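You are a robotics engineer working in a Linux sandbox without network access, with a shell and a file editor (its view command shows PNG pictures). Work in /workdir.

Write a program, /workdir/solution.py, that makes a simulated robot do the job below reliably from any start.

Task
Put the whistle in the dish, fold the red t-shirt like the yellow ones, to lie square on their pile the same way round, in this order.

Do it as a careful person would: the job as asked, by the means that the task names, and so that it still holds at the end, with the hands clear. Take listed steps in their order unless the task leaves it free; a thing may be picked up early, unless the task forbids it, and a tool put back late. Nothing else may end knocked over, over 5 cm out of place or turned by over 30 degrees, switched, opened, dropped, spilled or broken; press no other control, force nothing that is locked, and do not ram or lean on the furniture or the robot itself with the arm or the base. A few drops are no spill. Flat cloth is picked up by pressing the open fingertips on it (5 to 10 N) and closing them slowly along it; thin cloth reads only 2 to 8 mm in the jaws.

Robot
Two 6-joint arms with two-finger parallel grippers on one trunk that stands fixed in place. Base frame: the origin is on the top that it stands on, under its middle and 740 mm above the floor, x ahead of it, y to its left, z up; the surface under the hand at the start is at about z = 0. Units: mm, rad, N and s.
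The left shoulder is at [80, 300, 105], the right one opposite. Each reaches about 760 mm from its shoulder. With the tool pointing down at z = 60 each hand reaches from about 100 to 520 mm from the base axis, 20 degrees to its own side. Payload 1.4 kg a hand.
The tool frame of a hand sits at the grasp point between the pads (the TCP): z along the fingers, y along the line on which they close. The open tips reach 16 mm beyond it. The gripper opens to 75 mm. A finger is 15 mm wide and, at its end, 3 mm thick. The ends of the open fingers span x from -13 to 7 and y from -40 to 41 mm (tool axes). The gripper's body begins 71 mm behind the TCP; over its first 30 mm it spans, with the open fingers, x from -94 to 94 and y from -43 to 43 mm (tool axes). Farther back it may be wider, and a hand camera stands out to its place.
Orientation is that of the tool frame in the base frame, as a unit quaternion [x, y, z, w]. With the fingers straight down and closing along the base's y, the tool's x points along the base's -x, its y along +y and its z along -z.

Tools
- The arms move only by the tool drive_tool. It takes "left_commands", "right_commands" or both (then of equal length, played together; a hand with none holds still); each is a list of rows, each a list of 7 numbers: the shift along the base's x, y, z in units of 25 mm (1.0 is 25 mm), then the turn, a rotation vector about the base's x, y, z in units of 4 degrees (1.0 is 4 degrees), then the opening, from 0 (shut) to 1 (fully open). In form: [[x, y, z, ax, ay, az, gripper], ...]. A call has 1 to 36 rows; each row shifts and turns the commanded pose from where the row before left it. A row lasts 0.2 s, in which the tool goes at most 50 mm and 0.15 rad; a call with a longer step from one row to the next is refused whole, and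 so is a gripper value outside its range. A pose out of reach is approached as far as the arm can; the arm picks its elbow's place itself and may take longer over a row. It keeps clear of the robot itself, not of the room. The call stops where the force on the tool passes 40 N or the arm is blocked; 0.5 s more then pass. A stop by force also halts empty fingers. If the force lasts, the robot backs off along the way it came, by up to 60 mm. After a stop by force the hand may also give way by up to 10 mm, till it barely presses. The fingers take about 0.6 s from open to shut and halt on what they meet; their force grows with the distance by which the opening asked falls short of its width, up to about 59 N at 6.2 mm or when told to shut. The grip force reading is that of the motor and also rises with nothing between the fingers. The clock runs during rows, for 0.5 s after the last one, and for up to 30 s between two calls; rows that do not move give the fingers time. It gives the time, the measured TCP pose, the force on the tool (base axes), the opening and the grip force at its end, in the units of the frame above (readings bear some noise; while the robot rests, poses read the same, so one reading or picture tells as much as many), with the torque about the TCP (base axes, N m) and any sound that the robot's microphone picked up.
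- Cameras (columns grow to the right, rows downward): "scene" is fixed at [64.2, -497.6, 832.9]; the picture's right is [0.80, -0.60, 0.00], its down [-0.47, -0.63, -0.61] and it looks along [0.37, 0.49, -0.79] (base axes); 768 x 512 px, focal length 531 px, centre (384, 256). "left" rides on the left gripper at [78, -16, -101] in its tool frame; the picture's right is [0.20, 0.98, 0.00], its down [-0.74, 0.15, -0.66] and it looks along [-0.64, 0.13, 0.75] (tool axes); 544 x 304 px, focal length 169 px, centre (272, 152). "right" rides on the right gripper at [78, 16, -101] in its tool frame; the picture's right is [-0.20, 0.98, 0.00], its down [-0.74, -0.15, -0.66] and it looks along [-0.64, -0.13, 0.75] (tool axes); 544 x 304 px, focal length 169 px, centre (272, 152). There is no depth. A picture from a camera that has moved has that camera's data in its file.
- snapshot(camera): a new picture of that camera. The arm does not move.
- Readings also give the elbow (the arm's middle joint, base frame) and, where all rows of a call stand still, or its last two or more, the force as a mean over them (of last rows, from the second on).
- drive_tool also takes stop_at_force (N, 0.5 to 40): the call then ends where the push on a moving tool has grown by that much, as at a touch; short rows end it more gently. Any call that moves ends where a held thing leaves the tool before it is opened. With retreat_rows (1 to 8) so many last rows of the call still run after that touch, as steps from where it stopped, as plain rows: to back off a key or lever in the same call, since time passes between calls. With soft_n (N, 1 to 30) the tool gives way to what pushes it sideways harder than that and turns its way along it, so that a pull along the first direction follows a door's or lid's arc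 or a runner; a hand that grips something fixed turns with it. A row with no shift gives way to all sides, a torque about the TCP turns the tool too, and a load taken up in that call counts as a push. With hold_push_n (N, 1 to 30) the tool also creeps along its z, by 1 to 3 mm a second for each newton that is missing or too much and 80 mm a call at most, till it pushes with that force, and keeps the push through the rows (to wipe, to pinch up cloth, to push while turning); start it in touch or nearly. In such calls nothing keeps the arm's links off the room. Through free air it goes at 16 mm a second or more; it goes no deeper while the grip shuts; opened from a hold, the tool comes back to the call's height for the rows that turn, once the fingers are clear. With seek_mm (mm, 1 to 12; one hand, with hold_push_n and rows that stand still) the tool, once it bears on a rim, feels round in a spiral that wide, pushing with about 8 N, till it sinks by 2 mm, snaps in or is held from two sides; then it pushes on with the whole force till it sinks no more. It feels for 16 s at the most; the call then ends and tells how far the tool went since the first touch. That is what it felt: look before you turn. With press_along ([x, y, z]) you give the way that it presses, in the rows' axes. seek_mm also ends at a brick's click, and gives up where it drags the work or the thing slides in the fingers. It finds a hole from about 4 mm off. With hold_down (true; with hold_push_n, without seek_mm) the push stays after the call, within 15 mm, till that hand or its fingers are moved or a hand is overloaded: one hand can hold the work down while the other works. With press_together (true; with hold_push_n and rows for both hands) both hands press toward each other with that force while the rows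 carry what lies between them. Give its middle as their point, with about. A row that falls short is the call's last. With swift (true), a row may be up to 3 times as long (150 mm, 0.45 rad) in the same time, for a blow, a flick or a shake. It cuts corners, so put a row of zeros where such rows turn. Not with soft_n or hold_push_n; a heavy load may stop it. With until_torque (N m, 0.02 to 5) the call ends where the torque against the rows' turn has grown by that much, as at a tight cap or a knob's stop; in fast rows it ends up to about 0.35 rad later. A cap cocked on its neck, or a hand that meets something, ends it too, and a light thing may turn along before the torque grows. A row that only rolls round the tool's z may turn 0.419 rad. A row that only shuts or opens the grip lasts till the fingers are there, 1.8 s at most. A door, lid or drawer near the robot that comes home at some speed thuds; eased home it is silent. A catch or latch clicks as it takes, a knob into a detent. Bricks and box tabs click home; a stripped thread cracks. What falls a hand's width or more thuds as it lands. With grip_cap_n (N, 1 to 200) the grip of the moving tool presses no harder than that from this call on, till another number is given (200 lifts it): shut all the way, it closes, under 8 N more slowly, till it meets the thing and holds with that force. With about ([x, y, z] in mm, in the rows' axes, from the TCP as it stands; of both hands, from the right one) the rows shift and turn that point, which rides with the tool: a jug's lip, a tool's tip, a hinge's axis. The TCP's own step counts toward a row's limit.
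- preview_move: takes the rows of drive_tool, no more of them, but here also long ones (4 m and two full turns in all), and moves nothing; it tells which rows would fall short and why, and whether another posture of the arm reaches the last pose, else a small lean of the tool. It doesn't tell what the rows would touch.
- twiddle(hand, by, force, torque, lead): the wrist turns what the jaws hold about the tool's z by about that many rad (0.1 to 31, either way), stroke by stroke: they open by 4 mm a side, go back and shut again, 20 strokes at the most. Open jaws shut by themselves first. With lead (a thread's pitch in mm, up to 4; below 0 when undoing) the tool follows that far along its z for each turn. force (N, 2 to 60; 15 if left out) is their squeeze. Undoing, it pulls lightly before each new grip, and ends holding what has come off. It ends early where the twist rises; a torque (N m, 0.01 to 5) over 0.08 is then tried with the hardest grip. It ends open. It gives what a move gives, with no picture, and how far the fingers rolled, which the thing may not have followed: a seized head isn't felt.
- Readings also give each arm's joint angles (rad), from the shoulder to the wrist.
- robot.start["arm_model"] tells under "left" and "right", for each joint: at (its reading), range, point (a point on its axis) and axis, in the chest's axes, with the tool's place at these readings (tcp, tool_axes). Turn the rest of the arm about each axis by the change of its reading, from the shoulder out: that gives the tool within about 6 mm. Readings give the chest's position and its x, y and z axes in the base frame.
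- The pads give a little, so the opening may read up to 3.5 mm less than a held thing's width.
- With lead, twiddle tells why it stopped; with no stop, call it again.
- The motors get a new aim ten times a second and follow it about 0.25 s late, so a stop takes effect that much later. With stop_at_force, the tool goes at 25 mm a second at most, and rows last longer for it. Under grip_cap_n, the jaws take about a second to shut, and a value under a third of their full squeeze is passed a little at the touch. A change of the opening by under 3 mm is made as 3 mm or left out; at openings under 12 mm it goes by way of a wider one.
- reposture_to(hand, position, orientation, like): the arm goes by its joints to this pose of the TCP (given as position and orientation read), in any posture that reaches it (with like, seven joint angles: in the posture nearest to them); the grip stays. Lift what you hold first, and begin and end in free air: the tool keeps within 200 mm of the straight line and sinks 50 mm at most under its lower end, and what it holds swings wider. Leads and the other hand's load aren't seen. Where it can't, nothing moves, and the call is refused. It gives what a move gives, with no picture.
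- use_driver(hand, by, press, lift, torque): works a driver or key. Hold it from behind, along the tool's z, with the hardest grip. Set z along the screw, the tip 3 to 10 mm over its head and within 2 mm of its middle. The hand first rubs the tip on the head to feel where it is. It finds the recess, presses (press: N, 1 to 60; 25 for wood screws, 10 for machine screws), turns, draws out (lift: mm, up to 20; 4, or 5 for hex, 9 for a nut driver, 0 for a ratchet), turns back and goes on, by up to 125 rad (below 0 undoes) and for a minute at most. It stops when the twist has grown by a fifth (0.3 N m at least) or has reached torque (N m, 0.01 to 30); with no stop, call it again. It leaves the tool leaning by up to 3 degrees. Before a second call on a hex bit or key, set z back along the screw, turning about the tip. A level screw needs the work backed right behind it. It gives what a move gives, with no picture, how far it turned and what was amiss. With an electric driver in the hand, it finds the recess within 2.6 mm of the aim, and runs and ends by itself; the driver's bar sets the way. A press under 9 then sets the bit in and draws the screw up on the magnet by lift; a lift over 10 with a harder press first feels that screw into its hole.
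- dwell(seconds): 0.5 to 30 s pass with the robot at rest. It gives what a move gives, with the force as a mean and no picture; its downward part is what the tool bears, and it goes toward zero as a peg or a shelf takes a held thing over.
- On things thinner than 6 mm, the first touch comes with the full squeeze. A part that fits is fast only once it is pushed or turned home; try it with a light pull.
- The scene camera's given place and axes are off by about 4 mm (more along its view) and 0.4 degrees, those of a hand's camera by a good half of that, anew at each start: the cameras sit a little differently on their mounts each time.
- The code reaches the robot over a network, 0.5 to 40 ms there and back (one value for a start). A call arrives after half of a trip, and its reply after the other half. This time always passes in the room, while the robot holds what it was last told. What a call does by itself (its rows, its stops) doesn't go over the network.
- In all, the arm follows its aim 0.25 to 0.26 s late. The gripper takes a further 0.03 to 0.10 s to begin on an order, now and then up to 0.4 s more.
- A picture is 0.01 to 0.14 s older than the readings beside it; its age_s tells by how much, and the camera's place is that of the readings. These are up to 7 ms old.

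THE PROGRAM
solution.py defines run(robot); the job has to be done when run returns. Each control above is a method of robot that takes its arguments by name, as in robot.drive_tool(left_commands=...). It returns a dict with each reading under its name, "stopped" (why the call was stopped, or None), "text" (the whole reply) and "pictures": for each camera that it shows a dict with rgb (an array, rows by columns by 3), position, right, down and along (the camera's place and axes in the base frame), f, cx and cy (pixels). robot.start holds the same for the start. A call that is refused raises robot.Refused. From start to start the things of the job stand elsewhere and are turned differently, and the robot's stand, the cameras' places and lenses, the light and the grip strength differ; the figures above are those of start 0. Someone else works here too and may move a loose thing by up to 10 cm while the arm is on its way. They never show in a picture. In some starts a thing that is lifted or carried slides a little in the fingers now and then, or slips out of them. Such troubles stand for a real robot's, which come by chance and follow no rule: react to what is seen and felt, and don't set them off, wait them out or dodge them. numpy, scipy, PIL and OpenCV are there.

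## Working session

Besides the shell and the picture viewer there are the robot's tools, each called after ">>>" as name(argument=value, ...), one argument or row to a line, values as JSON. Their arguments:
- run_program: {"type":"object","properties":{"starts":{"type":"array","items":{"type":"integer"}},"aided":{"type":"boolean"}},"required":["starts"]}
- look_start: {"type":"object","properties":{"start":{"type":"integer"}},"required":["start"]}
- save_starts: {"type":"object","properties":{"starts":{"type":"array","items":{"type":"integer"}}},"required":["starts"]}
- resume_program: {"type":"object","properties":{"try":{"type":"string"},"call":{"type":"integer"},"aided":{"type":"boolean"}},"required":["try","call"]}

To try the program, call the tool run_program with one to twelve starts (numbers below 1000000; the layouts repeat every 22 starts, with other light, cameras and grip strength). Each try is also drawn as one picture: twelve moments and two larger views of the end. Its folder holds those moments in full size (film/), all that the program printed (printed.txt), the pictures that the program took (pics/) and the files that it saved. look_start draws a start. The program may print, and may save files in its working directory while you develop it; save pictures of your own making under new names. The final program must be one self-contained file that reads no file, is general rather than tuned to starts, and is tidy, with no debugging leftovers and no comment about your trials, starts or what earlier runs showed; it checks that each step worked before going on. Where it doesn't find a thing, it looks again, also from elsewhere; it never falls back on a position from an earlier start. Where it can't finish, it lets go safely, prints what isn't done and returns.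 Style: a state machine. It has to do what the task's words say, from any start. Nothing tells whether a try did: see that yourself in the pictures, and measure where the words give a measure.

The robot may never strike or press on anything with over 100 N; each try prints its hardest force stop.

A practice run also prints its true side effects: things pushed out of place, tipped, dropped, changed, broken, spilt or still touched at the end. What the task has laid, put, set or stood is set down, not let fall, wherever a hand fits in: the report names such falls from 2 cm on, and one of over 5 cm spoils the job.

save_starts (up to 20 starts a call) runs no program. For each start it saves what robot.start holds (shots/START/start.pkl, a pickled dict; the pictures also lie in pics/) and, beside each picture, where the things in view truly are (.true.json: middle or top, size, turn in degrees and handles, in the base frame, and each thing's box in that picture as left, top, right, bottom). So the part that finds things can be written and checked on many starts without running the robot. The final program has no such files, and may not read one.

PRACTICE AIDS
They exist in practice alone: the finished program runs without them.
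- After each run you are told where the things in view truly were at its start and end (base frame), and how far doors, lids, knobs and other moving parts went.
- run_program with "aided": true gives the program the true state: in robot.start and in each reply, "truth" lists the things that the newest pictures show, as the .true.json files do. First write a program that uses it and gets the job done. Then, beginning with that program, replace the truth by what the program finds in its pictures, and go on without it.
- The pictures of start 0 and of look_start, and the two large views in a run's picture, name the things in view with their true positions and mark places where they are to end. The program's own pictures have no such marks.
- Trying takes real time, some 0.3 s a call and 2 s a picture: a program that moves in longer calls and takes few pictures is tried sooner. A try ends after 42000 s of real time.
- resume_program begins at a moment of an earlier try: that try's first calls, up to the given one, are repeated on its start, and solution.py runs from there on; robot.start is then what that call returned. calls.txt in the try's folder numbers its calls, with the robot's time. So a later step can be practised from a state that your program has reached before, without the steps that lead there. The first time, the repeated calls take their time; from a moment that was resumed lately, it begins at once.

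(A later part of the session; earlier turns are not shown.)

```bash
cd /workdir && ls && wc -l src/*.py && cat dev/mk.sh dev/res.sh dev/trace.py && cat src/base.py
```

```text
dev
pics
runs
shots
solution.py
src
start0
  140 src/base.py
  598 src/job.py
  162 src/motion.py
  207 src/plan.py
  174 src/shirt.py
   60 src/things.py
  223 src/vision.py
 1564 total
#!/bin/bash
cd /workdir; cat src/base.py src/plan.py src/motion.py src/vision.py src/things.py src/shirt.py src/job.py dev/armmodel.py dev/trace.py "$@" > solution.py
#!/bin/bash
# res.sh "last step" "states to stop at" "NAME=value,..."
cd /workdir; echo "RESUME=['$1']; STOP_AT='${2:-drag_out lay}'.split(); SET=dict($3)" > /tmp/cfg.py; dev/mk.sh /tmp/cfg.py dev/res.py $4

# ---- development only: logs every call and saves the readings with each picture
import time as _time, builtins as _b, json as _json, pickle as _pickle
_LOG=[]
def log(*a):
    if not _LOG: _LOG.append(open('log.txt','w'))
    _b.print(*map(_fmt,a),file=_LOG[0],flush=True)
def _fmt(v):
    if isinstance(v,Block): return f"<{v.centre[0]:.0f},{v.centre[1]:.0f} {np.degrees(v.yaw):.0f}d {2*v.half[0]:.0f}x{2*v.half[1]:.0f}>"
    if isinstance(v,dict): return '{'+' '.join(f'{k}:{_fmt(x)}' for k,x in v.items())+'}'
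    if isinstance(v,(list,tuple,np.ndarray)): return '['+','.join(_fmt(x) for x in v)+']'
    if isinstance(v,(float,np.floating)): return f'{v:.0f}' if abs(v)>=20 or np.isinf(v) or v==round(v) else f'{v:.2f}'
    return str(v)
class Traced:
    def __init__(self,robot):
        self.r=robot; self.start=dict(robot.start); self.Refused=robot.Refused; self.w0=_time.time(); self.n=0; self.shots=0
        if 'left_position' not in self.start: self.start.update(robot.dwell(seconds=0.5))
        self.start.setdefault('arm_model',ARM_MODEL); self.last=self.start; self.truth=self.start.get('truth')
    def __getattr__(self,name):
        def call(**k):
            r=getattr(self.r,name)(**k); self.n+=1
            if r.get('truth'): self.truth=r['truth']
            if name=='preview_move':
                if 'short' in r['text']: log('   preview:',r['text'].replace('\n',' / ')[:200])
            elif name=='snapshot':
                self.shots+=1
                _json.dump({k_:v for k_,v in self.last.items() if k_ not in ('pictures','text','arm_model','truth')}|{'truth':self.truth,'camera':k['camera']},open(f'state_{self.shots:03d}.json','w'))
                s=self.shirt()
                log(f"[{self.n}] snap {self.shots} {k['camera']}",{a:s[a] for a in ('own_corners','neck','lies_open','top_z') if a in s} if s and k['camera']=='scene' else '')
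            else:
                self.last=r; hs=[h for h in HANDS if h+'_commands' in k] or HANDS
                extra=[l[:160] for l in r['text'].split('\n') if not l.startswith(('left_','right_','time','chest')) and 'joints allow' not in l]
                log(f"[{self.n}] w{_time.time()-self.w0:.0f} t{r['time']}",*[f"| {h[0]} {np.round(r[h+'_position']).astype(int).tolist()} F{np.round(r[h+'_force']).astype(int).tolist()} w{r[h+'_gripper_width']} g{r[h+'_grip_force']:.0f}" for h in hs],r['stopped'] or '',*extra)
            return r
        return call
    def shirt(self):
        for t in self.truth or []:
            if t['name']=='red t-shirt': return t
MAX_STATES=80; MAX_ACTIONS=13; STOP_ON_PILE=True; SPREAD=10; RING=14; DEPTH=32; HEM=36; SLANT=0.15; FOLLOW=1.1; PART=1.03
def variant(job): return ''
def peek(job):
    log('PEEK',job.robot.shots+1)
    for c in ('scene',)+HANDS: job.robot.snapshot(camera=c)
def dump(job,pictures,z=6):
    C,Q=(np.array(a) for a in zip(*(p.flatten(TABLE,z) for p in pictures))); W=Q[...,None]**3
    c=(C*W).sum(0)/(W.sum(0)+1e-12); im=np.uint8(np.clip(np.exp(c)*125-8,0,255)*(Q.max(0)>0)[...,None])
    job.dumps=getattr(job,'dumps',0)+1; f=job.fit; s=job.robot.shirt()
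    _pickle.dump(dict(im=im,colours=np.float16(c),quality=np.float16(Q.max(0)),history=list(job.history),failures=job.failures,truth=job.robot.truth,call=job.robot.n,
        outline=f.place(f.shape.outline),matched=f.matched,score=f.score,shape=f.shape.name,pile=tuple(job.pile),dish=tuple(job.dish),front=job.front,errors=job.eyes.errors,grain=np.float16(job.eyes.grain),weight=job.eyes.weight>0),open(f'look_{job.dumps:02d}.pkl','wb'))
    log('LOOK',job.dumps,'call',job.robot.n,job.history[-1:],f'{f.shape.name} {f.score:.2f} area {job.cloth.area:.0f} print {job.cloth.print.sum()*6.25:.0f} hidden {job.cloth.hidden:.2f} trust',[p.trust for p in pictures])

def poses(stops):
    for st in stops: log('     ',*[f"{h[0]} {_fmt(p.tip.round())} z{_fmt(p.axes[:,2].round(1))} y{_fmt(p.axes[:,1].round(1))}" for h,p in st.items()])
def where():
    import traceback,sys
    tb=sys.exc_info()[2]; names=[f.name for f in traceback.extract_tb(tb)][2:]
    while tb.tb_next: tb=tb.tb_next
    v=tb.tb_frame.f_locals
    return '@'+'>'.join(n for n in names if n[0]!='<')+(f" {v['hand']} {_fmt(np.reshape(v['positions'],(-1,3))[0])} {_fmt(v['axes'][0].T.round(1))}" if 'positions' in v else '')
import contextlib
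from collections import namedtuple

import cv2
import numpy as np
from scipy import ndimage, optimize
from scipy.spatial.transform import Rotation

HANDS = ("left", "right")
X, Y, UP = np.eye(3)
OPEN_MM, TIP_MM = 75.0, 16.0


def vec(*values):
    return np.array(values, float)


def at_height(point, z):
    return vec(point[0], point[1], z)


def norm(v):
    return np.linalg.norm(v, axis=-1)


def unit(v):
    return np.asarray(v, float) / max(norm(v), 1e-9)


def heading(angle):
    return np.stack([np.cos(angle), np.sin(angle), np.zeros_like(angle, float)], axis=-1)


def bearing(v):
    return np.arctan2(v[..., 1], v[..., 0])


def wrap(angle, period=2 * np.pi):
    return (angle + period / 2) % period - period / 2


def other(hand):
    return "left" if hand == "right" else "right"


def turn(rotvec):
    return Rotation.from_rotvec(rotvec).as_matrix()


def turn_between(r0, r1):
    return Rotation.from_matrix(r1 @ r0.T).as_rotvec()


def tool_frame(azimuth, lean=0.0):
    """Fingers down, leaning toward the azimuth and closing across it."""
    angles = np.stack(np.broadcast_arrays(azimuth, np.pi - lean), axis=-1)
    return Rotation.from_euler("ZY", angles).as_matrix()


def gap(centres, radii, other_centres, other_radii):
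    """Least distance between two sets of balls; leading axes are kept."""
    distances = norm(centres[..., :, None, :] - other_centres[..., None, :, :])
    return (distances - radii[:, None] - other_radii).min(axis=(-1, -2))


class Kinematics:
    """One arm: yaw, three parallel pitch joints, wrist swing and tool roll. Takes stacks of poses."""

    UPPER, FORE, WRIST, BEND = 264.0, 252.2, 74.0, 0.2402
    SHOULDER = (20.0, 105.0)
    TOOL = vec(44.0, 0.0, 166.3)
    # Balls that stand for the arm: on its base (height), on its links (link, along it, outward) and on the hand (tool frame).
    BASE_BALLS = {30: 45, 65: 45}
    LINK_BALLS = {(0, 0, 0): 50, (0, 53, 0): 45, (0, 106, 0): 42, (0, 158, 0): 42, (0, 211, 0): 44, (0, 264, 0): 52,
                  (1, 35, 45): 54, (1, 88, 41): 39, (1, 140, 26): 37, (1, 200, 12): 45, (1, 253, 0): 46,
                  (2, 52, 63): 34, (2, 80, 69): 33, (2, 71, 0): 40}
    HAND_BALLS = {(-44, 0, -128): 33, (-54, 5, -92): 38, (-76, 22, -70): 23, (-76, -22, -70): 23, (-18, 22, -70): 23,
                  (-18, -22, -70): 23, (84, 18, -107): 20, (45, 11, -115): 14, (12, 6, -122): 14,
                  (-25, 0, -38): 28, (-3, 0, 0): 15}
    RADII = vec(*BASE_BALLS.values(), *LINK_BALLS.values(), *HAND_BALLS.values())

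    def __init__(self, hand, model):
        self.sign = -1.0 if hand == "left" else 1.0
        self.base = at_height(model["point"][0], 0.0)
        limits = np.delete(np.array(model["range"]), 2, axis=0)
        limits[0] = np.sort(self.sign * limits[0])
        limits[2, 0] = self.BEND + 0.4
        limits[4] -= np.pi / 2
        self.low, self.high = limits.T

    def from_readings(self, angles):
        q = np.delete(np.array(angles, float), 2)
        q[4] -= np.pi / 2
        q[[0, 4, 5]] *= self.sign
        return q

    def links(self, q):
        """Shoulder, elbow, wrist, swing joint and TCP, and the tool's axes."""
        yaw, lift, elbow, wrist, swing, roll = np.moveaxis(q, -1, 0)
        out = heading(yaw)
        points = [self.base + self.SHOULDER[0] * out + self.SHOULDER[1] * UP]
        pitches = (lift, lift + elbow - self.BEND, lift + elbow + wrist)
        for length, pitch in zip((self.UPPER, self.FORE, self.WRIST), pitches):
            points.append(points[-1] + length * (np.sin(pitch)[..., None] * out + np.cos(pitch)[..., None] * UP))
        axes = (turn(yaw[..., None] * UP)
                @ Rotation.from_euler("YXZ", np.stack([pitches[2], swing, roll], axis=-1)).as_matrix())
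        return points + [points[-1] + axes @ self.TOOL], axes

    def forward(self, q):
        points, axes = self.links(q)
        return points[-1], axes

    def inverse(self, position, axes):
        """Joint angles for a pose, and their least margin to the limits (< 0: out of reach)."""
        swing = position - axes @ self.TOOL - self.base
        yaw = bearing(swing)
        out = np.einsum("...i,...ij->...j", heading(yaw), axes)
        side = np.einsum("...i,...ij->...j", heading(yaw + np.pi / 2), axes)
        pitch = wrap(np.arctan2(out[..., 2], axes[..., 2, 2]) - 0.75 * np.pi) + 0.75 * np.pi
        r = norm(swing[..., :2]) - self.SHOULDER[0] - self.WRIST * np.sin(pitch)
        z = swing[..., 2] - self.SHOULDER[1] - self.WRIST * np.cos(pitch)
        cosine = (r * r + z * z - self.UPPER ** 2 - self.FORE ** 2) / (2 * self.UPPER * self.FORE)
        elbow = np.arccos(np.clip(cosine, -1, 1))
        lift = np.arctan2(r, z) - np.arctan2(self.FORE * np.sin(elbow), self.UPPER + self.FORE * np.cos(elbow))
        q = np.stack([yaw, lift, elbow + self.BEND, pitch - lift - elbow - self.BEND,
                      -np.arcsin(np.clip(side[..., 2], -1, 1)), np.arctan2(side[..., 0], side[..., 1])], axis=-1)
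        margin = np.minimum(q - self.low, self.high - q).min(axis=-1) - np.maximum(cosine - 1, 0)
        return q, np.minimum(margin, norm(swing[..., :2]) / 300)

    def azimuth(self, position):
        return bearing(position - self.base)

    def balls(self, q):
        """Centres of balls of RADII that stand for the arm, from its base to the fingertips."""
        points, axes = self.links(q)
        ways = [(b - a) / norm(b - a)[..., None] for a, b in zip(points, points[1:4])]
        backs = [np.cross(way, heading(q[..., 0] + np.pi / 2)) for way in ways]
        return np.stack([0 * points[0] + self.base + z * UP for z in self.BASE_BALLS]
                        + [points[k] + along * ways[k] + out * backs[k] for k, along, out in self.LINK_BALLS]
                        + [points[-1] + axes @ vec(x, self.sign * y, z) for x, y, z in self.HAND_BALLS], axis=-2)
```

```bash
cd /workdir && cat src/plan.py
```

```text
class Stuck(Exception):
    """A step could not be planned or did not work."""


class Pose(namedtuple("Pose", "position axes grip")):
    @classmethod
    def from_tip(cls, tip, axes, grip):
        return cls(tip - TIP_MM * axes[..., 2], axes, grip)

    @property
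    def tip(self):
        return self.position + TIP_MM * self.axes[..., 2]


Shortlist = namedtuple("Shortlist", "index costs joints balls")
Grasp = namedtuple("Grasp", "pose follow azimuth bearing")


def flip_roll(run_bearing, direction):
    """How far a hand has to roll to follow an edge that it has taken when that is turned over in this direction."""
    return 2 * wrap(bearing(direction) - run_bearing)


class Block(namedtuple("Block", "centre yaw half top")):
    """An upright box on the table; half holds half of its length, which runs along yaw, and of its width."""

    def local(self, points):
        return (points - self.centre) @ turn(self.yaw * UP)

    def holds(self, points, margin=0.0):
        return (np.abs(self.local(points)[..., :2]) < self.half + margin).all(axis=-1)

    def corners(self):
        return self.centre + np.array([(1, 1, 0), (-1, 1, 0), (-1, -1, 0), (1, -1, 0)]) * vec(*self.half, 0) @ turn(-self.yaw * UP)


class Spot(namedtuple("Spot", "point bearing play run tilts")):
    """Where to take cloth. One fingertip runs along the table to the point, in the direction of the
    bearing (give or take play), while the other one stands on the cloth. The tool takes one of the tilts,
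    the first if it can, so that the running finger stays down however thick the cloth is."""

    @classmethod
    def pinch(cls, point, bearing=0.0, play=np.pi):
        return cls(point, bearing, play, 17.0, (0.0,))

    @classmethod
    def edge(cls, point, bearing, play=0.5, tilt=0.0):
        return cls(point, bearing, play, 39.0, (tilt, tilt / 2, 0.0) if tilt else (0.0,))


class Planner:
    """Picks tool orientations that are in reach and keep the arms clear of the room and of each other."""

    RADII = Kinematics.RADII
    TILTS = np.concatenate([np.zeros((1, 3))] + [
        np.radians(size) * heading(np.linspace(0, 2 * np.pi, min(3 + size // 2, 24), endpoint=False))
        for size in range(7, 100, 7)])
    TURNS = (turn(TILTS)[:, None] @ turn(np.outer((0, -0.4, 0.4), UP))).reshape(-1, 3, 3)
    TURN_COSTS = (norm(TILTS)[:, None] ** 2 + vec(0, 0.12, 0.12)).ravel()
    LEAST_RADIUS = ((120, 200, 280, 480), (92, 117, 141, 200))
    TRUNK = [Block(vec(0, 0, 0), 0.0, vec(25, 25), 900.0), Block(vec(0, 0, 0), 0.0, vec(45, 45), 130.0)]

    def __init__(self, model):
        self.kin = {h: Kinematics(h, model[h]) for h in HANDS}
        self.blocks = []
        self.errors = dict.fromkeys(HANDS, 0)

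    def balls(self, hand, joints):
        return self.kin[hand].balls(joints) + self.errors[hand]

    def clearance(self, balls):
        """Least distance of an arm, fingers aside, from the table, the blocks and its own base."""
        centres, radii = balls[..., 3:-2, :], self.RADII[3:-2]
        distances = [centres[..., 2]]
        for block in self.TRUNK + self.blocks:
            distances.append(norm(np.maximum(np.abs(block.local(centres)) - vec(*block.half, block.top), 0)))
        return np.minimum((np.min(distances, axis=0) - radii).min(axis=-1),
                          gap(balls[..., 13:, :], self.RADII[13:], balls[..., :6, :], self.RADII[:6]))

    def crowding(self, balls, other_balls):
        """A cost for the two arms coming close."""
        distance = gap(balls[..., 2:, :], self.RADII[2:], other_balls[..., 2:, :], self.RADII[2:])
        return np.maximum(35 - distance, 0) / 11

    def risk(self, rows):
        """The worst cost for closeness along rows of poses of both hands; over 3 means a touch."""
        balls = [self.balls(h, kin.inverse(*(np.array([row[h][k] for row in rows]) for k in (0, 1)))[0])
                 for h, kin in self.kin.items()]
        return max(self.crowding(*balls).max(), *((12 - self.clearance(b).min()) / 8 for b in balls), 0)

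    def shortlist(self, hand, positions, axes, costs, count=180):
        """The cheapest of the candidate poses that suit one arm alone."""
        kin = self.kin[hand]
        joints, margin = kin.inverse(positions, axes)
        index = np.flatnonzero(margin > 0.05)
        if len(index) == 0:
            raise Stuck("a place is out of reach")
        index = index[np.argsort(costs[index])][:3 * count]
        balls = self.balls(hand, joints[index])
        costs = costs[index] + np.maximum(18 - self.clearance(balls), 0) / 10
        order = np.argsort(costs)[:count]
        return Shortlist(index[order], costs[order], joints[index[order]], balls[order])

    def pair(self, lists):
        """The cheapest entry of each hand's shortlist such that the arms stay apart, and the cost."""
        if len(lists) == 1:
            return {h: found.index[0] for h, found in lists.items()}, min(f.costs[0] for f in lists.values())
        left, right = lists["left"], lists["right"]
        best = (np.inf, 0, 0)
        for i, cost in enumerate(left.costs):
            if cost + right.costs[0] >= best[0]:
                break
            costs = cost + right.costs + self.crowding(right.balls, left.balls[i])
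            best = min(best, (costs.min(), i, costs.argmin()))
        return {"left": left.index[best[1]], "right": right.index[best[2]]}, best[0]

    def grasps(self, spots, goals, swing=0.0, over=None):
        """How each hand takes its spot, and the cost. On the hands' way to their goals the cloth is to
        swing round the vertical by so much and, if over gives a direction, to be turned over."""
        lists, found = {}, {}
        for hand, spot in spots.items():
            kin = self.kin[hand]
            tilt, lean, off, flip = (a.ravel() for a in np.meshgrid(
                spot.tilts, np.radians(np.arange(-32, 49, 8)), np.linspace(-1, 1, 7) * min(spot.play, 1.35),
                (-np.pi / 2, np.pi / 2)))
            own = kin.azimuth(spot.point)
            ahead, azimuth = heading(spot.bearing + off), own + wrap(spot.bearing + off + flip - own)
            last = azimuth + swing + (0 if over is None else flip_roll(spot.bearing + off, over))
            axes = turn(np.cross(ahead, UP) * tilt[:, None]) @ tool_frame(azimuth, lean)
            grip = max(0.45, (spot.run + 2) / OPEN_MM)
            to_lead = axes[:, :, 1] * np.sign(flip)[:, None] * (grip * OPEN_MM / 2 + 1)
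            positions = spot.point + 4 * UP - spot.run * ahead - TIP_MM * axes[:, :, 2] - to_lead
            costs = (1.8 * (spot.tilts[0] - tilt) + 2 * lean ** 2 + 0.2 * np.abs(off) / spot.play
                     + 0.05 * (azimuth - own) ** 2 + np.clip(np.abs(last - kin.azimuth(goals[hand])) - 1.7, 0, 1.5)
                     + 9.0 * (kin.inverse(positions, axes)[1] < 0.05) + (kin.inverse(positions + 45 * UP, axes)[1] < 0.03))
            follow = (spot.run * ahead + to_lead) * vec(1, 1, 0)
            lists[hand] = self.shortlist(hand, positions + follow, axes, costs)
            found[hand] = (positions, axes, grip, follow, azimuth, spot.bearing + off)
        picks, cost = self.pair(lists)
        result = {}
        for hand, k in picks.items():
            positions, axes, grip, *rest = found[hand]
            result[hand] = Grasp(Pose(positions[k], axes[k], grip), *(values[k] for values in rest))
        return result, cost

    def corrected(self, hand, grasp, shift, twist):
        """A grasp shifted, and turned by as much of a rotation vector as the arm can reach."""
        position = grasp.pose.position + shift
        for share in (1, 0.7, 0.4, 0):
            axes = turn(share * twist) @ grasp.pose.axes
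            if all(self.kin[hand].inverse(position + step, axes)[1] > 0 for step in (20 * UP, grasp.follow)):
                break
        return grasp._replace(pose=Pose(position, axes, grasp.pose.grip))

    def astride(self, hand, point, yaw, like=None):
        """Tool axes that close across the yaw at a point: as upright as can be, or leaning like the given ones."""
        flip, lean, tilt = (a.ravel() for a in np.meshgrid((0, np.pi), np.radians(np.arange(-40, 41, 4)),
                                                           np.radians(np.arange(-28, 29, 4))))
        axes = turn(heading(yaw) * tilt[:, None]) @ tool_frame(yaw + flip, lean)
        costs = norm((axes[:, 2] - (-UP if like is None else like[2])) * vec(1, 3, 0))
        costs += 2.0 * (self.kin[hand].inverse(point + 40 * UP, axes)[1] < 0.05)
        return axes[self.shortlist(hand, point, axes, costs).index[0]]

    def within_reach(self, hand, tip, room=0):
        """A place for the fingertips, shifted along x as far as the arm needs."""
        x, y, z = tip - self.kin[hand].base
        near, far = (np.interp(z, *self.LEAST_RADIUS) + room) ** 2 - y * y, 710 ** 2 - y * y - (z - 105) ** 2
        return tip + X * (np.clip(x, np.sqrt(max(near, 0)), np.sqrt(max(far, 100 ** 2))) - x)

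    def easy(self, hand, position, azimuth, tip=0):
        """Fingers down and tipped by a rotation vector, leaning outward the more the higher they are."""
        own = self.kin[hand].azimuth(position)
        lean = np.interp(position[2], (140, 470), (0, 1.25)) * heading(own - np.pi / 2)
        room = norm((position - self.kin[hand].base)[:2]) - np.interp(position[2], *self.LEAST_RADIUS)
        roll = np.interp(room, (0, 30), (0.95, 1.9))
        return turn(lean + tip) @ tool_frame(own + np.clip(azimuth - own, -roll, roll))

    def track(self, start, stops, hinges=None):
        """Poses with the fingertips at the stops and near their axes, with small steps of the joints between.
        For each stop, hinges may give a direction in the tool and the one in the room that it should keep to."""
        def turned(pose, turns):
            return Pose.from_tip(pose.tip, turns @ pose.axes, pose.grip)

        def costs(hand, k):
            if hinges is None:
                return self.TURN_COSTS
            own, wanted = hinges[k][hand]
            return 0.4 * self.TURN_COSTS + 4 * norm(self.TURNS @ stops[k][hand].axes @ own - wanted) ** 2

        chosen = {}
        lists = {h: [self.shortlist(h, *turned(stop[h], self.TURNS)[:2], costs(h, k)) for k, stop in enumerate(stops)]
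                 for h in start}
        for hand in list(start) * len(start):
            joints, totals, links = self.kin[hand].inverse(*start[hand][:2])[0][None], np.zeros(1), []
            for k, found in enumerate(lists[hand]):
                strides = ((found.joints[:, None] - joints) ** 2).sum(axis=-1)
                steps = totals + 1.5 * strides + 4 * np.minimum(strides, 1) ** 2
                totals, joints = steps.min(axis=1) + found.costs, found.joints
                if other(hand) in chosen:
                    totals += self.crowding(found.balls, lists[other(hand)][k].balls[chosen[other(hand)][k]])
                links.append(steps.argmin(axis=1))
            chosen[hand] = [totals.argmin()]
            for link in links[:0:-1]:
                chosen[hand].insert(0, link[chosen[hand][0]])
        return [{h: turned(stop[h], self.TURNS[lists[h][k].index[chosen[h][k]]]) for h in start} for k, stop in enumerate(stops)]
```

```bash
cd /workdir && cat src/motion.py
```

```text
# Joint angles from which the hand cameras overlook the table: the first pair suits the shirt, the second the pile and the dish.
LOOKOUTS = ({"left": vec(0.19, 0.05, 0.91, 1.38, 0.93, -1.7), "right": vec(-1.25, -0.16, 1.25, 1.38, -0.39, 1.66)},
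            {"left": vec(0.45, 0.08, 1.05, 1.32, 0.63, -1.65), "right": vec(-0.13, -0.16, 1.49, 1.32, -0.68, 1.43)},
            {"left": vec(-0.3, -0.2, 1.1, 1.38, 0.5, -1.5), "right": vec(-1.6, -0.3, 1.3, 1.38, -0.2, 1.6)},
            {"left": vec(-0.04, -0.18, 1.1, 1.33, -0.15, 1.65), "right": vec(-0.26, -0.23, 1.18, 1.31, 0.09, 1.72)})


class Arms:
    """Plays paths of tool poses on both arms and keeps the newest readings."""

    LINE, QUICK = (48.0, 0.14), (100.0, 0.3)

    def __init__(self, robot):
        self.robot = robot
        self.readings = robot.start
        self.plan = Planner(robot.start["arm_model"])
        self.kin = self.plan.kin
        self.grip = {h: min(self.width(h) / OPEN_MM, 1.0) for h in HANDS}
        self.aim = {h: self.pose(h) for h in HANDS}

    def read(self, hand, name):
        return np.array(self.readings[f"{hand}_{name}"], float)

    def width(self, hand):
        return float(self.read(hand, "gripper_width"))

    def pose(self, hand):
        axes = Rotation.from_quat(self.read(hand, "orientation")).as_matrix()
        return Pose(self.read(hand, "position"), axes, self.grip[hand])

    def joints(self, hand):
        return self.kin[hand].from_readings(self.read(hand, "joint angles"))

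    def path(self, goals, start=None, pace=LINE, by_joints=False):
        """Rows of poses that take the hands to their goals together."""
        start = start or self.aim

        def poses(hand, count):
            a, b, kin = start[hand], goals[hand], self.kin[hand]
            shares = np.arange(count + 1) / count
            if by_joints:
                qa, qb = kin.inverse(*a[:2])[0], kin.inverse(*b[:2])[0]
                return [Pose(*kin.forward(qa + (qb - qa) * s), b.grip) for s in shares]
            swing = turn_between(a.axes, b.axes)
            return [Pose(a.position + (b.position - a.position) * s, turn(swing * s) @ a.axes, b.grip)
                    for s in shares]

        count = 1
        while True:
            tracks = {h: poses(h, count) for h in goals}
            excess = max(max(norm(b.position - a.position) / pace[0],
                             norm(turn_between(a.axes, b.axes)) / pace[1])
                         for track in tracks.values() for a, b in zip(track, track[1:]))
            if excess <= 1:
                return [{h: tracks[h][k] for h in goals} for k in range(1, count + 1)]
            count = max(count + 1, int(count * excess))

    def through(self, stops, start=None, **how):
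        """One path through several sets of goals."""
        rows = []
        for goals in stops:
            rows += self.path(goals, rows[-1] if rows else start, **how)
        return rows

    def commands(self, rows, start):
        result = {}
        for hand in rows[0]:
            track = [start[hand]] + [row[hand] for row in rows]
            result[f"{hand}_commands"] = [
                [*map(float, (b.position - a.position) / 25),
                 *map(float, np.degrees(turn_between(a.axes, b.axes)) / 4), float(b.grip)]
                for a, b in zip(track, track[1:])]
        return result

    def settle(self, hands, sunk=0.0):
        """Take the measured poses as the ones aimed at, or as lying so far over them."""
        self.aim.update(self.shifted(hands, -sunk * UP))

    def play(self, rows, slack=45.0, **options):
        for first in range(0, len(rows), 36):
            part = rows[first:first + 36]
            commands = self.commands(part, self.aim)
            steps = np.abs(np.concatenate(list(commands.values())))
            long = norm(steps[:, :3]).max() > 1.98 or norm(steps[:, 3:6]).max() > 2.1
            self.readings = self.robot.drive_tool(**commands, **options, **({"swift": True} if long else {}))
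            self.aim.update(part[-1])
            self.grip.update({h: p.grip for h, p in part[-1].items()})
            short = any(norm(self.pose(h).position - p.position) > slack for h, p in part[-1].items())
            if self.readings["stopped"] or short:
                self.settle(part[-1])
                raise Stuck(self.readings["stopped"] or "a hand fell short of its goal")

    def move(self, *stops, **how):
        self.play(self.through(stops, **how))

    def arrive(self, goals):
        """Make up for what the soft joints have left the hands short of their goals."""
        for _ in range(2):
            misses = {h: goal.tip - self.pose(h).tip for h, goal in goals.items()}
            if max(map(norm, misses.values())) > 4:
                self.move({h: self.aim[h]._replace(position=self.aim[h].position + np.clip(0.9 * miss, -14, 14))
                           for h, miss in misses.items()}, pace=(8, 0.14))

    def shifted(self, hands, shift, grip=None):
        poses = {h: self.pose(h) for h in hands}
        return {h: Pose(p.position + shift, p.axes, p.grip if grip is None else grip) for h, p in poses.items()}

    def parked(self, hand):
        return Pose(*self.kin[hand].forward(LOOKOUTS[0][hand]), self.grip[hand])

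    def travel(self, *stops):
        """Through free air by the joints: both arms together or, where that is safer, one after the other."""
        alone = {h: [{h: stop[h]} for stop in stops] for h in stops[0]}
        routes, costed = [[stops]], []
        for h in alone if len(alone) == 2 else ():
            routes += [[alone[h], alone[other(h)]], [[{h: self.parked(h)}], alone[other(h)], alone[h]]]
        for route in routes:
            legs, rows = [], [self.aim]
            for leg in route:
                legs.append(self.through(leg, rows[-1], pace=self.QUICK, by_joints=True))
                rows += [{**rows[-1], **row} for row in legs[-1]]
            costed.append((self.plan.risk(rows) + 0.4 * len(route), legs))
        for leg in min(costed, key=lambda entry: entry[0])[1]:
            self.play(leg)
        self.settle(alone)

    def hover(self, poses, height, descent=90):
        """Bring the hands to so far over these poses, from above."""
        self.travel(*self.plan.track(poses, [{h: p._replace(position=p.position + z * UP) for h, p in poses.items()}
                                             for z in sorted({height, height + descent})])[::-1])

    def take(self, grasps, push=6):
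        """Set the fingertips down and close them along the table."""
        down = {h: g.pose for h, g in grasps.items()}
        rows = self.path({h: p._replace(position=p.position + 22 * UP) for h, p in down.items()}, pace=(25, 0.14))
        self.play(rows + self.path(down, rows[-1], pace=(8.1, 0.14)), slack=50)
        self.play([{h: Pose(down[h].position + shut * (g.follow + g.pose.axes[:, 0]), down[h].axes, g.pose.grip * (1 - shut))
                    for h, g in grasps.items()} for shut in [0] * 7 + [0.25, 0.5, 0.75, 1, 1]],
                  slack=70, hold_push_n=push, press_along=[0, 0, -1], grip_cap_n=200)
        self.settle(grasps, 12.0)
        self.check_hold(grasps)

    def check_hold(self, hands):
        if min(self.width(h) for h in hands) < 0.75:
            raise Stuck("a hand is empty")

    def release(self, hands, grip=0.3, brushes=()):
        """Open a little, draw the fingers out along their length or brush the cloth's edge flat with them, and rise."""
        start = {h: self.aim[h]._replace(grip=grip) for h in hands}
        rows = [{h: p._replace(position=p.position - 0.6 * k * p.axes[:, 2]) for h, p in start.items()} for k in (1, 2, 3, 4)]
        away = {h: 38 * brushes[h] + 9 * UP if h in brushes else -30 * p.axes[:, 2] for h, p in start.items()}
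        stops = self.plan.track(start, [{h: p._replace(position=p.position + away[h] + up * UP + self.outward(h, p) * share)
                                         for h, p in start.items()} for up, share in ((0, 0.4), (55, 1))])
        self.play(rows + self.through(stops, rows[-1], pace=(30, 0.2), by_joints=True), slack=80)
        self.settle(hands)

    def outward(self, hand, pose):
        """The shift that takes a hand out of the cramped ring round its arm's base."""
        reach = (pose.position - self.kin[hand].base) * vec(1, 1, 0)
        return unit(reach) * max(160 - norm(reach), 0)
```

```bash
cd /workdir && sed -n 1,330p src/job.py
```

```text
FOLD_U = 87.0

# A way to hang the shirt from two spots and lay it out again. length: between the hands, at most;
# drop: how far it hangs down; flap: what the left hand turns over at the end.
Lay = namedtuple("Lay", "name spots length drop flap", defaults=(0,))


def pair(left, right):
    return {"left": left, "right": right}


def mirrored(point, origin, normal):
    return point - 2 * normal * ((point - origin) @ normal)


class Job:
    """The state machine. Each state is a method that returns the name of the next one."""

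    def __init__(self, robot):
        self.robot = robot
        self.arms = Arms(robot)
        self.plan = self.arms.plan
        self.eyes = Eyes(self.arms)
        self.pile = self.dish = self.whistle = self.held = self.cloth = self.fit = self.choice = None
        self.front = 0.0
        self.history = []
        self.failures = 0
        self.whistle_done = self.shirt_done = False

    def run(self):
        state = "survey"
        for _ in range(MAX_STATES):
            log("STATE", state)
            try:
                state = getattr(self, state)()
            except (Stuck, self.robot.Refused) as trouble:
                log("TROUBLE", trouble, where())
                self.failures += 1
                state = self.recover()
            if state == "done" or self.failures > 10:
                break
        self.let_go()
        with contextlib.suppress(Stuck, self.robot.Refused):
            self.arms.travel({h: self.arms.parked(h) for h in HANDS})
        if not self.whistle_done:
            print("Not done: the whistle is not in the dish.")
        if not self.shirt_done:
            print("Not done: the red t-shirt does not lie neatly folded on the pile.")

    def recover(self):
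        if self.held and self.arms.width("left") > 10 and self.failures < 6:
            return "place_whistle"
        self.let_go()
        return "inspect" if self.whistle_done else "find_whistle" if self.pile else "survey"

    # ---- Looking

    def look(self, lookout=0):
        self.arms.travel({h: Pose(*self.arms.kin[h].forward(q), 0.0 if h == "left" and self.held else 0.3)
                          for h, q in LOOKOUTS[lookout].items()})
        pictures = []
        for camera in ("scene",) + HANDS:
            pictures.append(self.eyes.picture(camera))
            self.eyes.learn(pictures[-1])
        return pictures

    def table(self):
        return TABLE.points[..., 0] < self.front - 12

    def free_table(self):
        return self.table() & ~self.pile.holds(TABLE.points, 40)

    def around(self, thing):
        return self.free_table() & (norm(TABLE.points - thing.centre) < 190)

    def search(self, find, area, pictures):
        """Find a thing, with more pictures from other places where need be."""
        thing = find(pictures, area) or find(pictures[1:], area)
        for lookout in (3, 2, 0):
            if thing is None:
                more = self.look(lookout)
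                pictures = pictures + more
                thing = find(pictures, area) or find(more, area) or find(more[1:], area)
        if thing is None:
            raise Stuck("a thing is not in sight")
        return thing

    def keep_off(self):
        self.plan.blocks = [self.pile._replace(half=self.pile.half + 12, top=PILE_TOP + 5), self.dish]

    def left_limit(self):
        """How far to the left the shirt may be spread."""
        return min(self.pile.corners()[:, 1].min() - 45, self.dish.corners()[:, 1].min() - 25, 60)

    def survey(self):
        self.eyes.learn(self.eyes.picture("scene"))
        pictures = self.look(0) + self.look(1)
        self.front = front_edge(pictures)
        self.pile = self.search(find_pile, self.table(), pictures)
        log("pile", self.pile, "front", self.front, variant(self))
        return "find_whistle"

    # ---- Moving

    def reading(self, hand, point):
        """What the hand's position reads when it truly is at this point."""
        return point - self.eyes.error(hand, point)

    def stop(self, points, azimuths, leans=None, room=0):
        """Poses with the shut fingertips at these points."""
        tips = {h: self.plan.within_reach(h, self.reading(h, p), room) for h, p in points.items()}
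        return {h: Pose.from_tip(p, self.plan.easy(h, p, azimuths[h], (leans or {}).get(h, 0)), 0.0) for h, p in tips.items()}

    def rehearse(self, poses):
        """Hover over poses that the hands are to reach later, to see how far off their readings are there."""
        self.arms.hover({h: p._replace(grip=0.3) for h, p in poses.items()}, 45)
        for hand in poses:
            picture = self.eyes.picture(hand)
            log("  rehearse", hand, picture.trust, self.eyes.error(hand, self.arms.pose(hand).position))

    def lower(self, hands):
        """Bring what these hands hold down to the table, clear of the pile and the dish."""
        start = {h: self.arms.aim[h] for h in hands}
        points = {h: at_height(self.whistle.centre, 6) if self.held else at_height(p.tip, 25) for h, p in start.items()}
        if not self.held:
            shift = Y * max(max(p[1] for p in points.values()) - self.left_limit() + 60, 0)
            points = {h: p - shift for h, p in points.items()}
        azimuths = {h: self.arms.joints(h)[0] - self.arms.joints(h)[5] for h in hands}
        above = {h: at_height(p, max(start[h].tip[2] * 0.8, 100)) for h, p in points.items()}
        self.arms.move(*self.plan.track(start, [self.stop(above, azimuths), self.stop(points, azimuths)]), by_joints=True)

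    def let_go(self):
        """Lower what the hands may hold, open them and lift them clear."""
        arms = self.arms
        for hands in (HANDS, ["right"], ["left"]):
            arms.settle(hands)
            holding = [h for h in hands if arms.grip[h] == 0 and arms.width(h) > 1 and arms.aim[h].tip[2] > 75]
            with contextlib.suppress(Stuck, self.robot.Refused):
                if holding:
                    self.lower(holding)
            busy = [h for h in hands if arms.grip[h] == 0 or arms.aim[h].tip[2] < 65]
            with contextlib.suppress(Stuck, self.robot.Refused):
                if busy:
                    arms.release(busy, 0.45)
        self.held = None

    # ---- The whistle

    def close_look(self, find, thing, grip, distance):
        """Hover by a thing with the left hand until its camera shows the thing where it was expected."""
        for _ in range(4):
            point = self.reading("left", thing.centre) + 24 * UP
            axes = self.plan.astride("left", point, thing.yaw, self.held and self.held.axes)
            self.arms.hover({"left": Pose(point - axes @ vec(18, 0, distance), axes, grip)}, 0, 50)
            area, pictures = self.around(thing), [self.eyes.picture("left")]
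            found = find(pictures, area) or find(pictures + [self.eyes.picture("scene")], area)
            log("close", thing, found)
            if found and norm(found.centre - thing.centre) < 25 and abs(wrap(found.yaw - thing.yaw, np.pi)) < 0.35:
                return found
            before, thing = thing, found or self.search(find, self.free_table(), self.look(1))
            if not found and norm(thing.centre - before.centre) < 12:
                return thing
        raise Stuck("a thing does not stay put")

    def touch_down(self, thing, z, grip):
        """Lower the left hand over a thing to this height, and on until it touches."""
        arms = self.arms
        point = thing.centre - self.eyes.error("left", arms.pose("left").position) + z * UP
        pose = Pose(point, self.plan.astride("left", point, thing.yaw, self.held and self.held.axes), grip)
        arms.hover({"left": pose}, 42, 50)
        arms.move({"left": pose._replace(position=point + 24 * UP)}, pace=(10, 0.14))
        arms.arrive({"left": arms.aim["left"]})
        arms.move({"left": arms.aim["left"]._replace(position=arms.aim["left"].position - 19 * UP)}, pace=(10, 0.14))
        arms.play([{"left": arms.aim["left"]}] * 7, hold_push_n=3, press_along=[0, 0, -1])
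        arms.settle(["left"], 6.0)

    def find_whistle(self):
        pictures = self.look(1)
        self.dish = self.search(find_dish, self.free_table(), pictures)
        self.whistle = self.search(find_whistle, self.free_table(), pictures)
        self.keep_off()
        log("whistle", self.whistle, "dish", self.dish)
        self.whistle_done = self.dish.holds(self.whistle.centre, -14)
        if not self.whistle_done:
            return "pick_whistle"
        self.failures = 0
        return "done" if self.shirt_done else "inspect"

    def pick_whistle(self):
        arms = self.arms
        self.whistle = self.close_look(find_whistle, self.whistle, 0.65, 95)
        self.touch_down(self.whistle, 16, 0.65)
        arms.move(arms.shifted(["left"], 3 * UP))
        arms.play([{"left": arms.aim["left"]._replace(grip=0.0)}], grip_cap_n=20)
        if not 10 < arms.width("left") < 30:
            arms.release(["left"], 0.65)
            raise Stuck("the whistle is not in the jaws")
        self.held = arms.pose("left")
        arms.move(arms.shifted(["left"], 35 * UP), pace=(20, 0.14))
        return "place_whistle"

    def place_whistle(self):
        self.dish = self.close_look(find_dish, self.dish, 0.0, 150)
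        self.arms.check_hold(["left"])
        self.touch_down(self.dish, self.held.position[2] + 4, 0.0)
        self.held = None
        self.arms.release(["left"], 0.42)
        return "find_whistle"

    # ---- Spreading the shirt

    def inspect(self):
        """Look at the shirt and choose the next step."""
        last = self.history[-1] if self.history and self.failures < 3 else None
        pictures = self.look(0)
        self.cloth = Cloth(View(pictures, 6))
        for lookout in (1, 2):
            if self.cloth.hidden > (0.02 if last in ("first side", "second side", "half") else 0.08):
                pictures += self.look(lookout)
                self.cloth = Cloth(View(pictures, 6))
        self.pile = find_pile(pictures, self.table()) or self.pile
        self.dish = find_dish(pictures, self.around(self.dish)) or self.dish
        self.keep_off()
        self.fit = max((Fit(self.cloth, shape) for shape in SHAPES), key=lambda fit: fit.score)
        dump(self, pictures)
        if last == "half" and self.squared(214, 22, 218):
            return "stack"
        if last == "second side" and self.squared(425, 30, 203):
            return "fold_in_half"
        if last == "first side" and self.half_folded():
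            return "fold_second_side"
        if len(self.history) >= MAX_ACTIONS:
            return "done"
        for self.choice in self.lays(last):
            if self.can_lay(self.choice):
                return "lay"
        return "drag_out"

    def did(self, name):
        self.history.append(name)
        self.failures = 0
        return "inspect"

    def spot(self, edge, inward=None, depth=27, **how):
        inward = self.cloth.inward(edge) if inward is None else inward
        return Spot.edge(edge + (depth + 4 * (self.failures % 3)) * inward, bearing(inward), **how)

    def corner(self, place, outward):
        """The spot for the cloth's corner near a place of the fitted shape."""
        return self.spot(self.cloth.extreme(self.fit.rotation @ unit((*outward, 0)), self.fit.place(vec(*place, 0))))

    def edge(self, place):
        return self.spot(self.cloth.nearest_edge(self.fit.place(vec(*place, 0))))

    def hem_corner(self):
        """The spot for the far hem corner, taken from the side."""
        return self.spot(self.cloth.nearest_edge(self.fit.place(vec(150, -24, 0))), -self.fit.rotation[:, 0], 22,
                         play=0.3, tilt=0.15)

    def lays(self, last):
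        """Ways to go on from how the shirt lies, the best first."""
        fit, cloth = self.fit, self.cloth
        shape = fit.shape if fit.score > (0.25 if last == "sleeves" else 0.42) and last else None
        twice = self.history[-2:] == [last] * 2
        if shape is SIDEWAYS and cloth.face_up and fit.score > 0.74:
            hem, shoulder = self.hem_corner(), Spot.pinch(fit.place(vec(FOLD_U, -378, 0)), bearing(fit.rotation[:, 0]), 0.3)
            yield Lay("first side", pair(hem, shoulder), (hem.point - shoulder.point) @ fit.rotation[:, 1] + 6, 340, 112)
        if shape is SIDEWAYS and not cloth.face_up and not twice:
            for place in ((82, -412), (110, -397)):
                yield Lay("side", pair(self.corner((150, 0), (1, 1)), self.edge(place)), 385, 350)
        if shape is SIDEWAYS:
            yield Lay("diagonal", pair(self.corner((-125, 0), (-1, 1)), self.corner((248, -310), (1, -0.2))), 480, 295)
        if shape is HEM_LEFT:
            for place in ((268, -295), (255, -325), (240, -355)):
                yield Lay("side", pair(self.corner((0, 0), (-0.3, 1)), self.edge(place)), 390, 345)
        if shape is BY_SLEEVES:
            yield Lay("diagonal", pair(self.corner((335, 150), (1, 1)), self.corner((0, -238), (-0.2, -1))), 480, 295)
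        if last == "ends" or (shape is HEM_RIGHT and last != "sleeves"):
            tips = cloth.extreme(unit((-0.4, 1, 0))), cloth.extreme(unit((1, -0.3 if shape is HEM_RIGHT else 0.25, 0)))
            if norm(tips[0] - tips[1]) > 300:
                yield Lay("sleeves", pair(*map(self.spot, tips)), 480, 355)
        if last == "drag":
            tips = cloth.ends()
            if norm(tips[0] - tips[1]) > (410 if twice else 450):
                yield Lay("ends", pair(*map(self.spot, tips)), 480, 330)

    def lay_ends(self, lay, length):
        """Where the hands come down."""
        y = min(self.left_limit() - 30, -25 if lay.flap else np.inf)
        x = 60 + np.sqrt(max(120 ** 2 - (y - length + 300) ** 2, (88 if lay.flap else 68) ** 2))
        return pair(vec(x - 0.25 * lay.flap, y, 14 + 0.3 * lay.flap), vec(x, y - length, 14))

    def lay_tops(self, lay, ends, x):
        """Where the hands hold the shirt so that it hangs free and straight."""
        return {h: vec(x, p[1], lay.drop + 52 + 0.54 * lay.flap * (h == "left")) for h, p in ends.items()}

    def plan_grasps(self, spots, *later):
        self.plan.errors.update({h: self.eyes.error(h, s.point) for h, s in spots.items()})
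        return self.plan.grasps({h: s._replace(point=self.reading(h, s.point)) for h, s in spots.items()}, *later)

    def plan_lift(self, lay):
        span = lay.spots["left"].point - lay.spots["right"].point
        swing = wrap(np.pi / 2 - bearing(span))
        ends = self.lay_ends(lay, lay.length)
        slack = max(lay.length - norm(span), 0) / 2
        tops = {h: self.lay_tops(lay, ends, 422)[h] + vec(0, sign * slack, 15) for h, sign in pair(-1, 1).items()}
        grasps, cost = self.plan_grasps(lay.spots, tops, swing)
        stops = self.plan.track({h: g.pose for h, g in grasps.items()}, [
            self.stop({h: at_height(lay.spots[h].point * (1 - s) + tops[h] * s, 14 + (tops[h][2] - 14) * rise) for h in HANDS},
                      {h: grasps[h].azimuth + swing * s for h in HANDS})
            for s, rise in ((0.02, 0.1), (0.15, 0.35), (0.35, 0.6), (0.55, 0.8), (0.8, 0.95), (1, 1))])
        return grasps, stops, {h: grasps[h].azimuth + swing for h in HANDS}, cost + self.plan.risk(stops)

    def can_lay(self, lay):
        if any(spot.point[0] > self.front - 20 or self.pile.holds(spot.point, 50) for spot in lay.spots.values()):
            return False
        try:
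            cost = self.plan_lift(lay)[-1]
        except Stuck:
            cost = np.inf
        log("option", lay.name, [s.point.round()[:2] for s in lay.spots.values()], round(cost, 2))
        return cost < 3.5

    def grasp(self, grasps, height=60, push=6):
        """Hover, correct the aim by the hands' cameras, make sure that the shirt still lies there, and take it."""
        aimed = {h: self.eyes.error(h, at_height(g.pose.position, 0)) for h, g in grasps.items()}
        self.arms.hover({h: g.pose for h, g in grasps.items()}, height)
        for hand, grasp in grasps.items():
```

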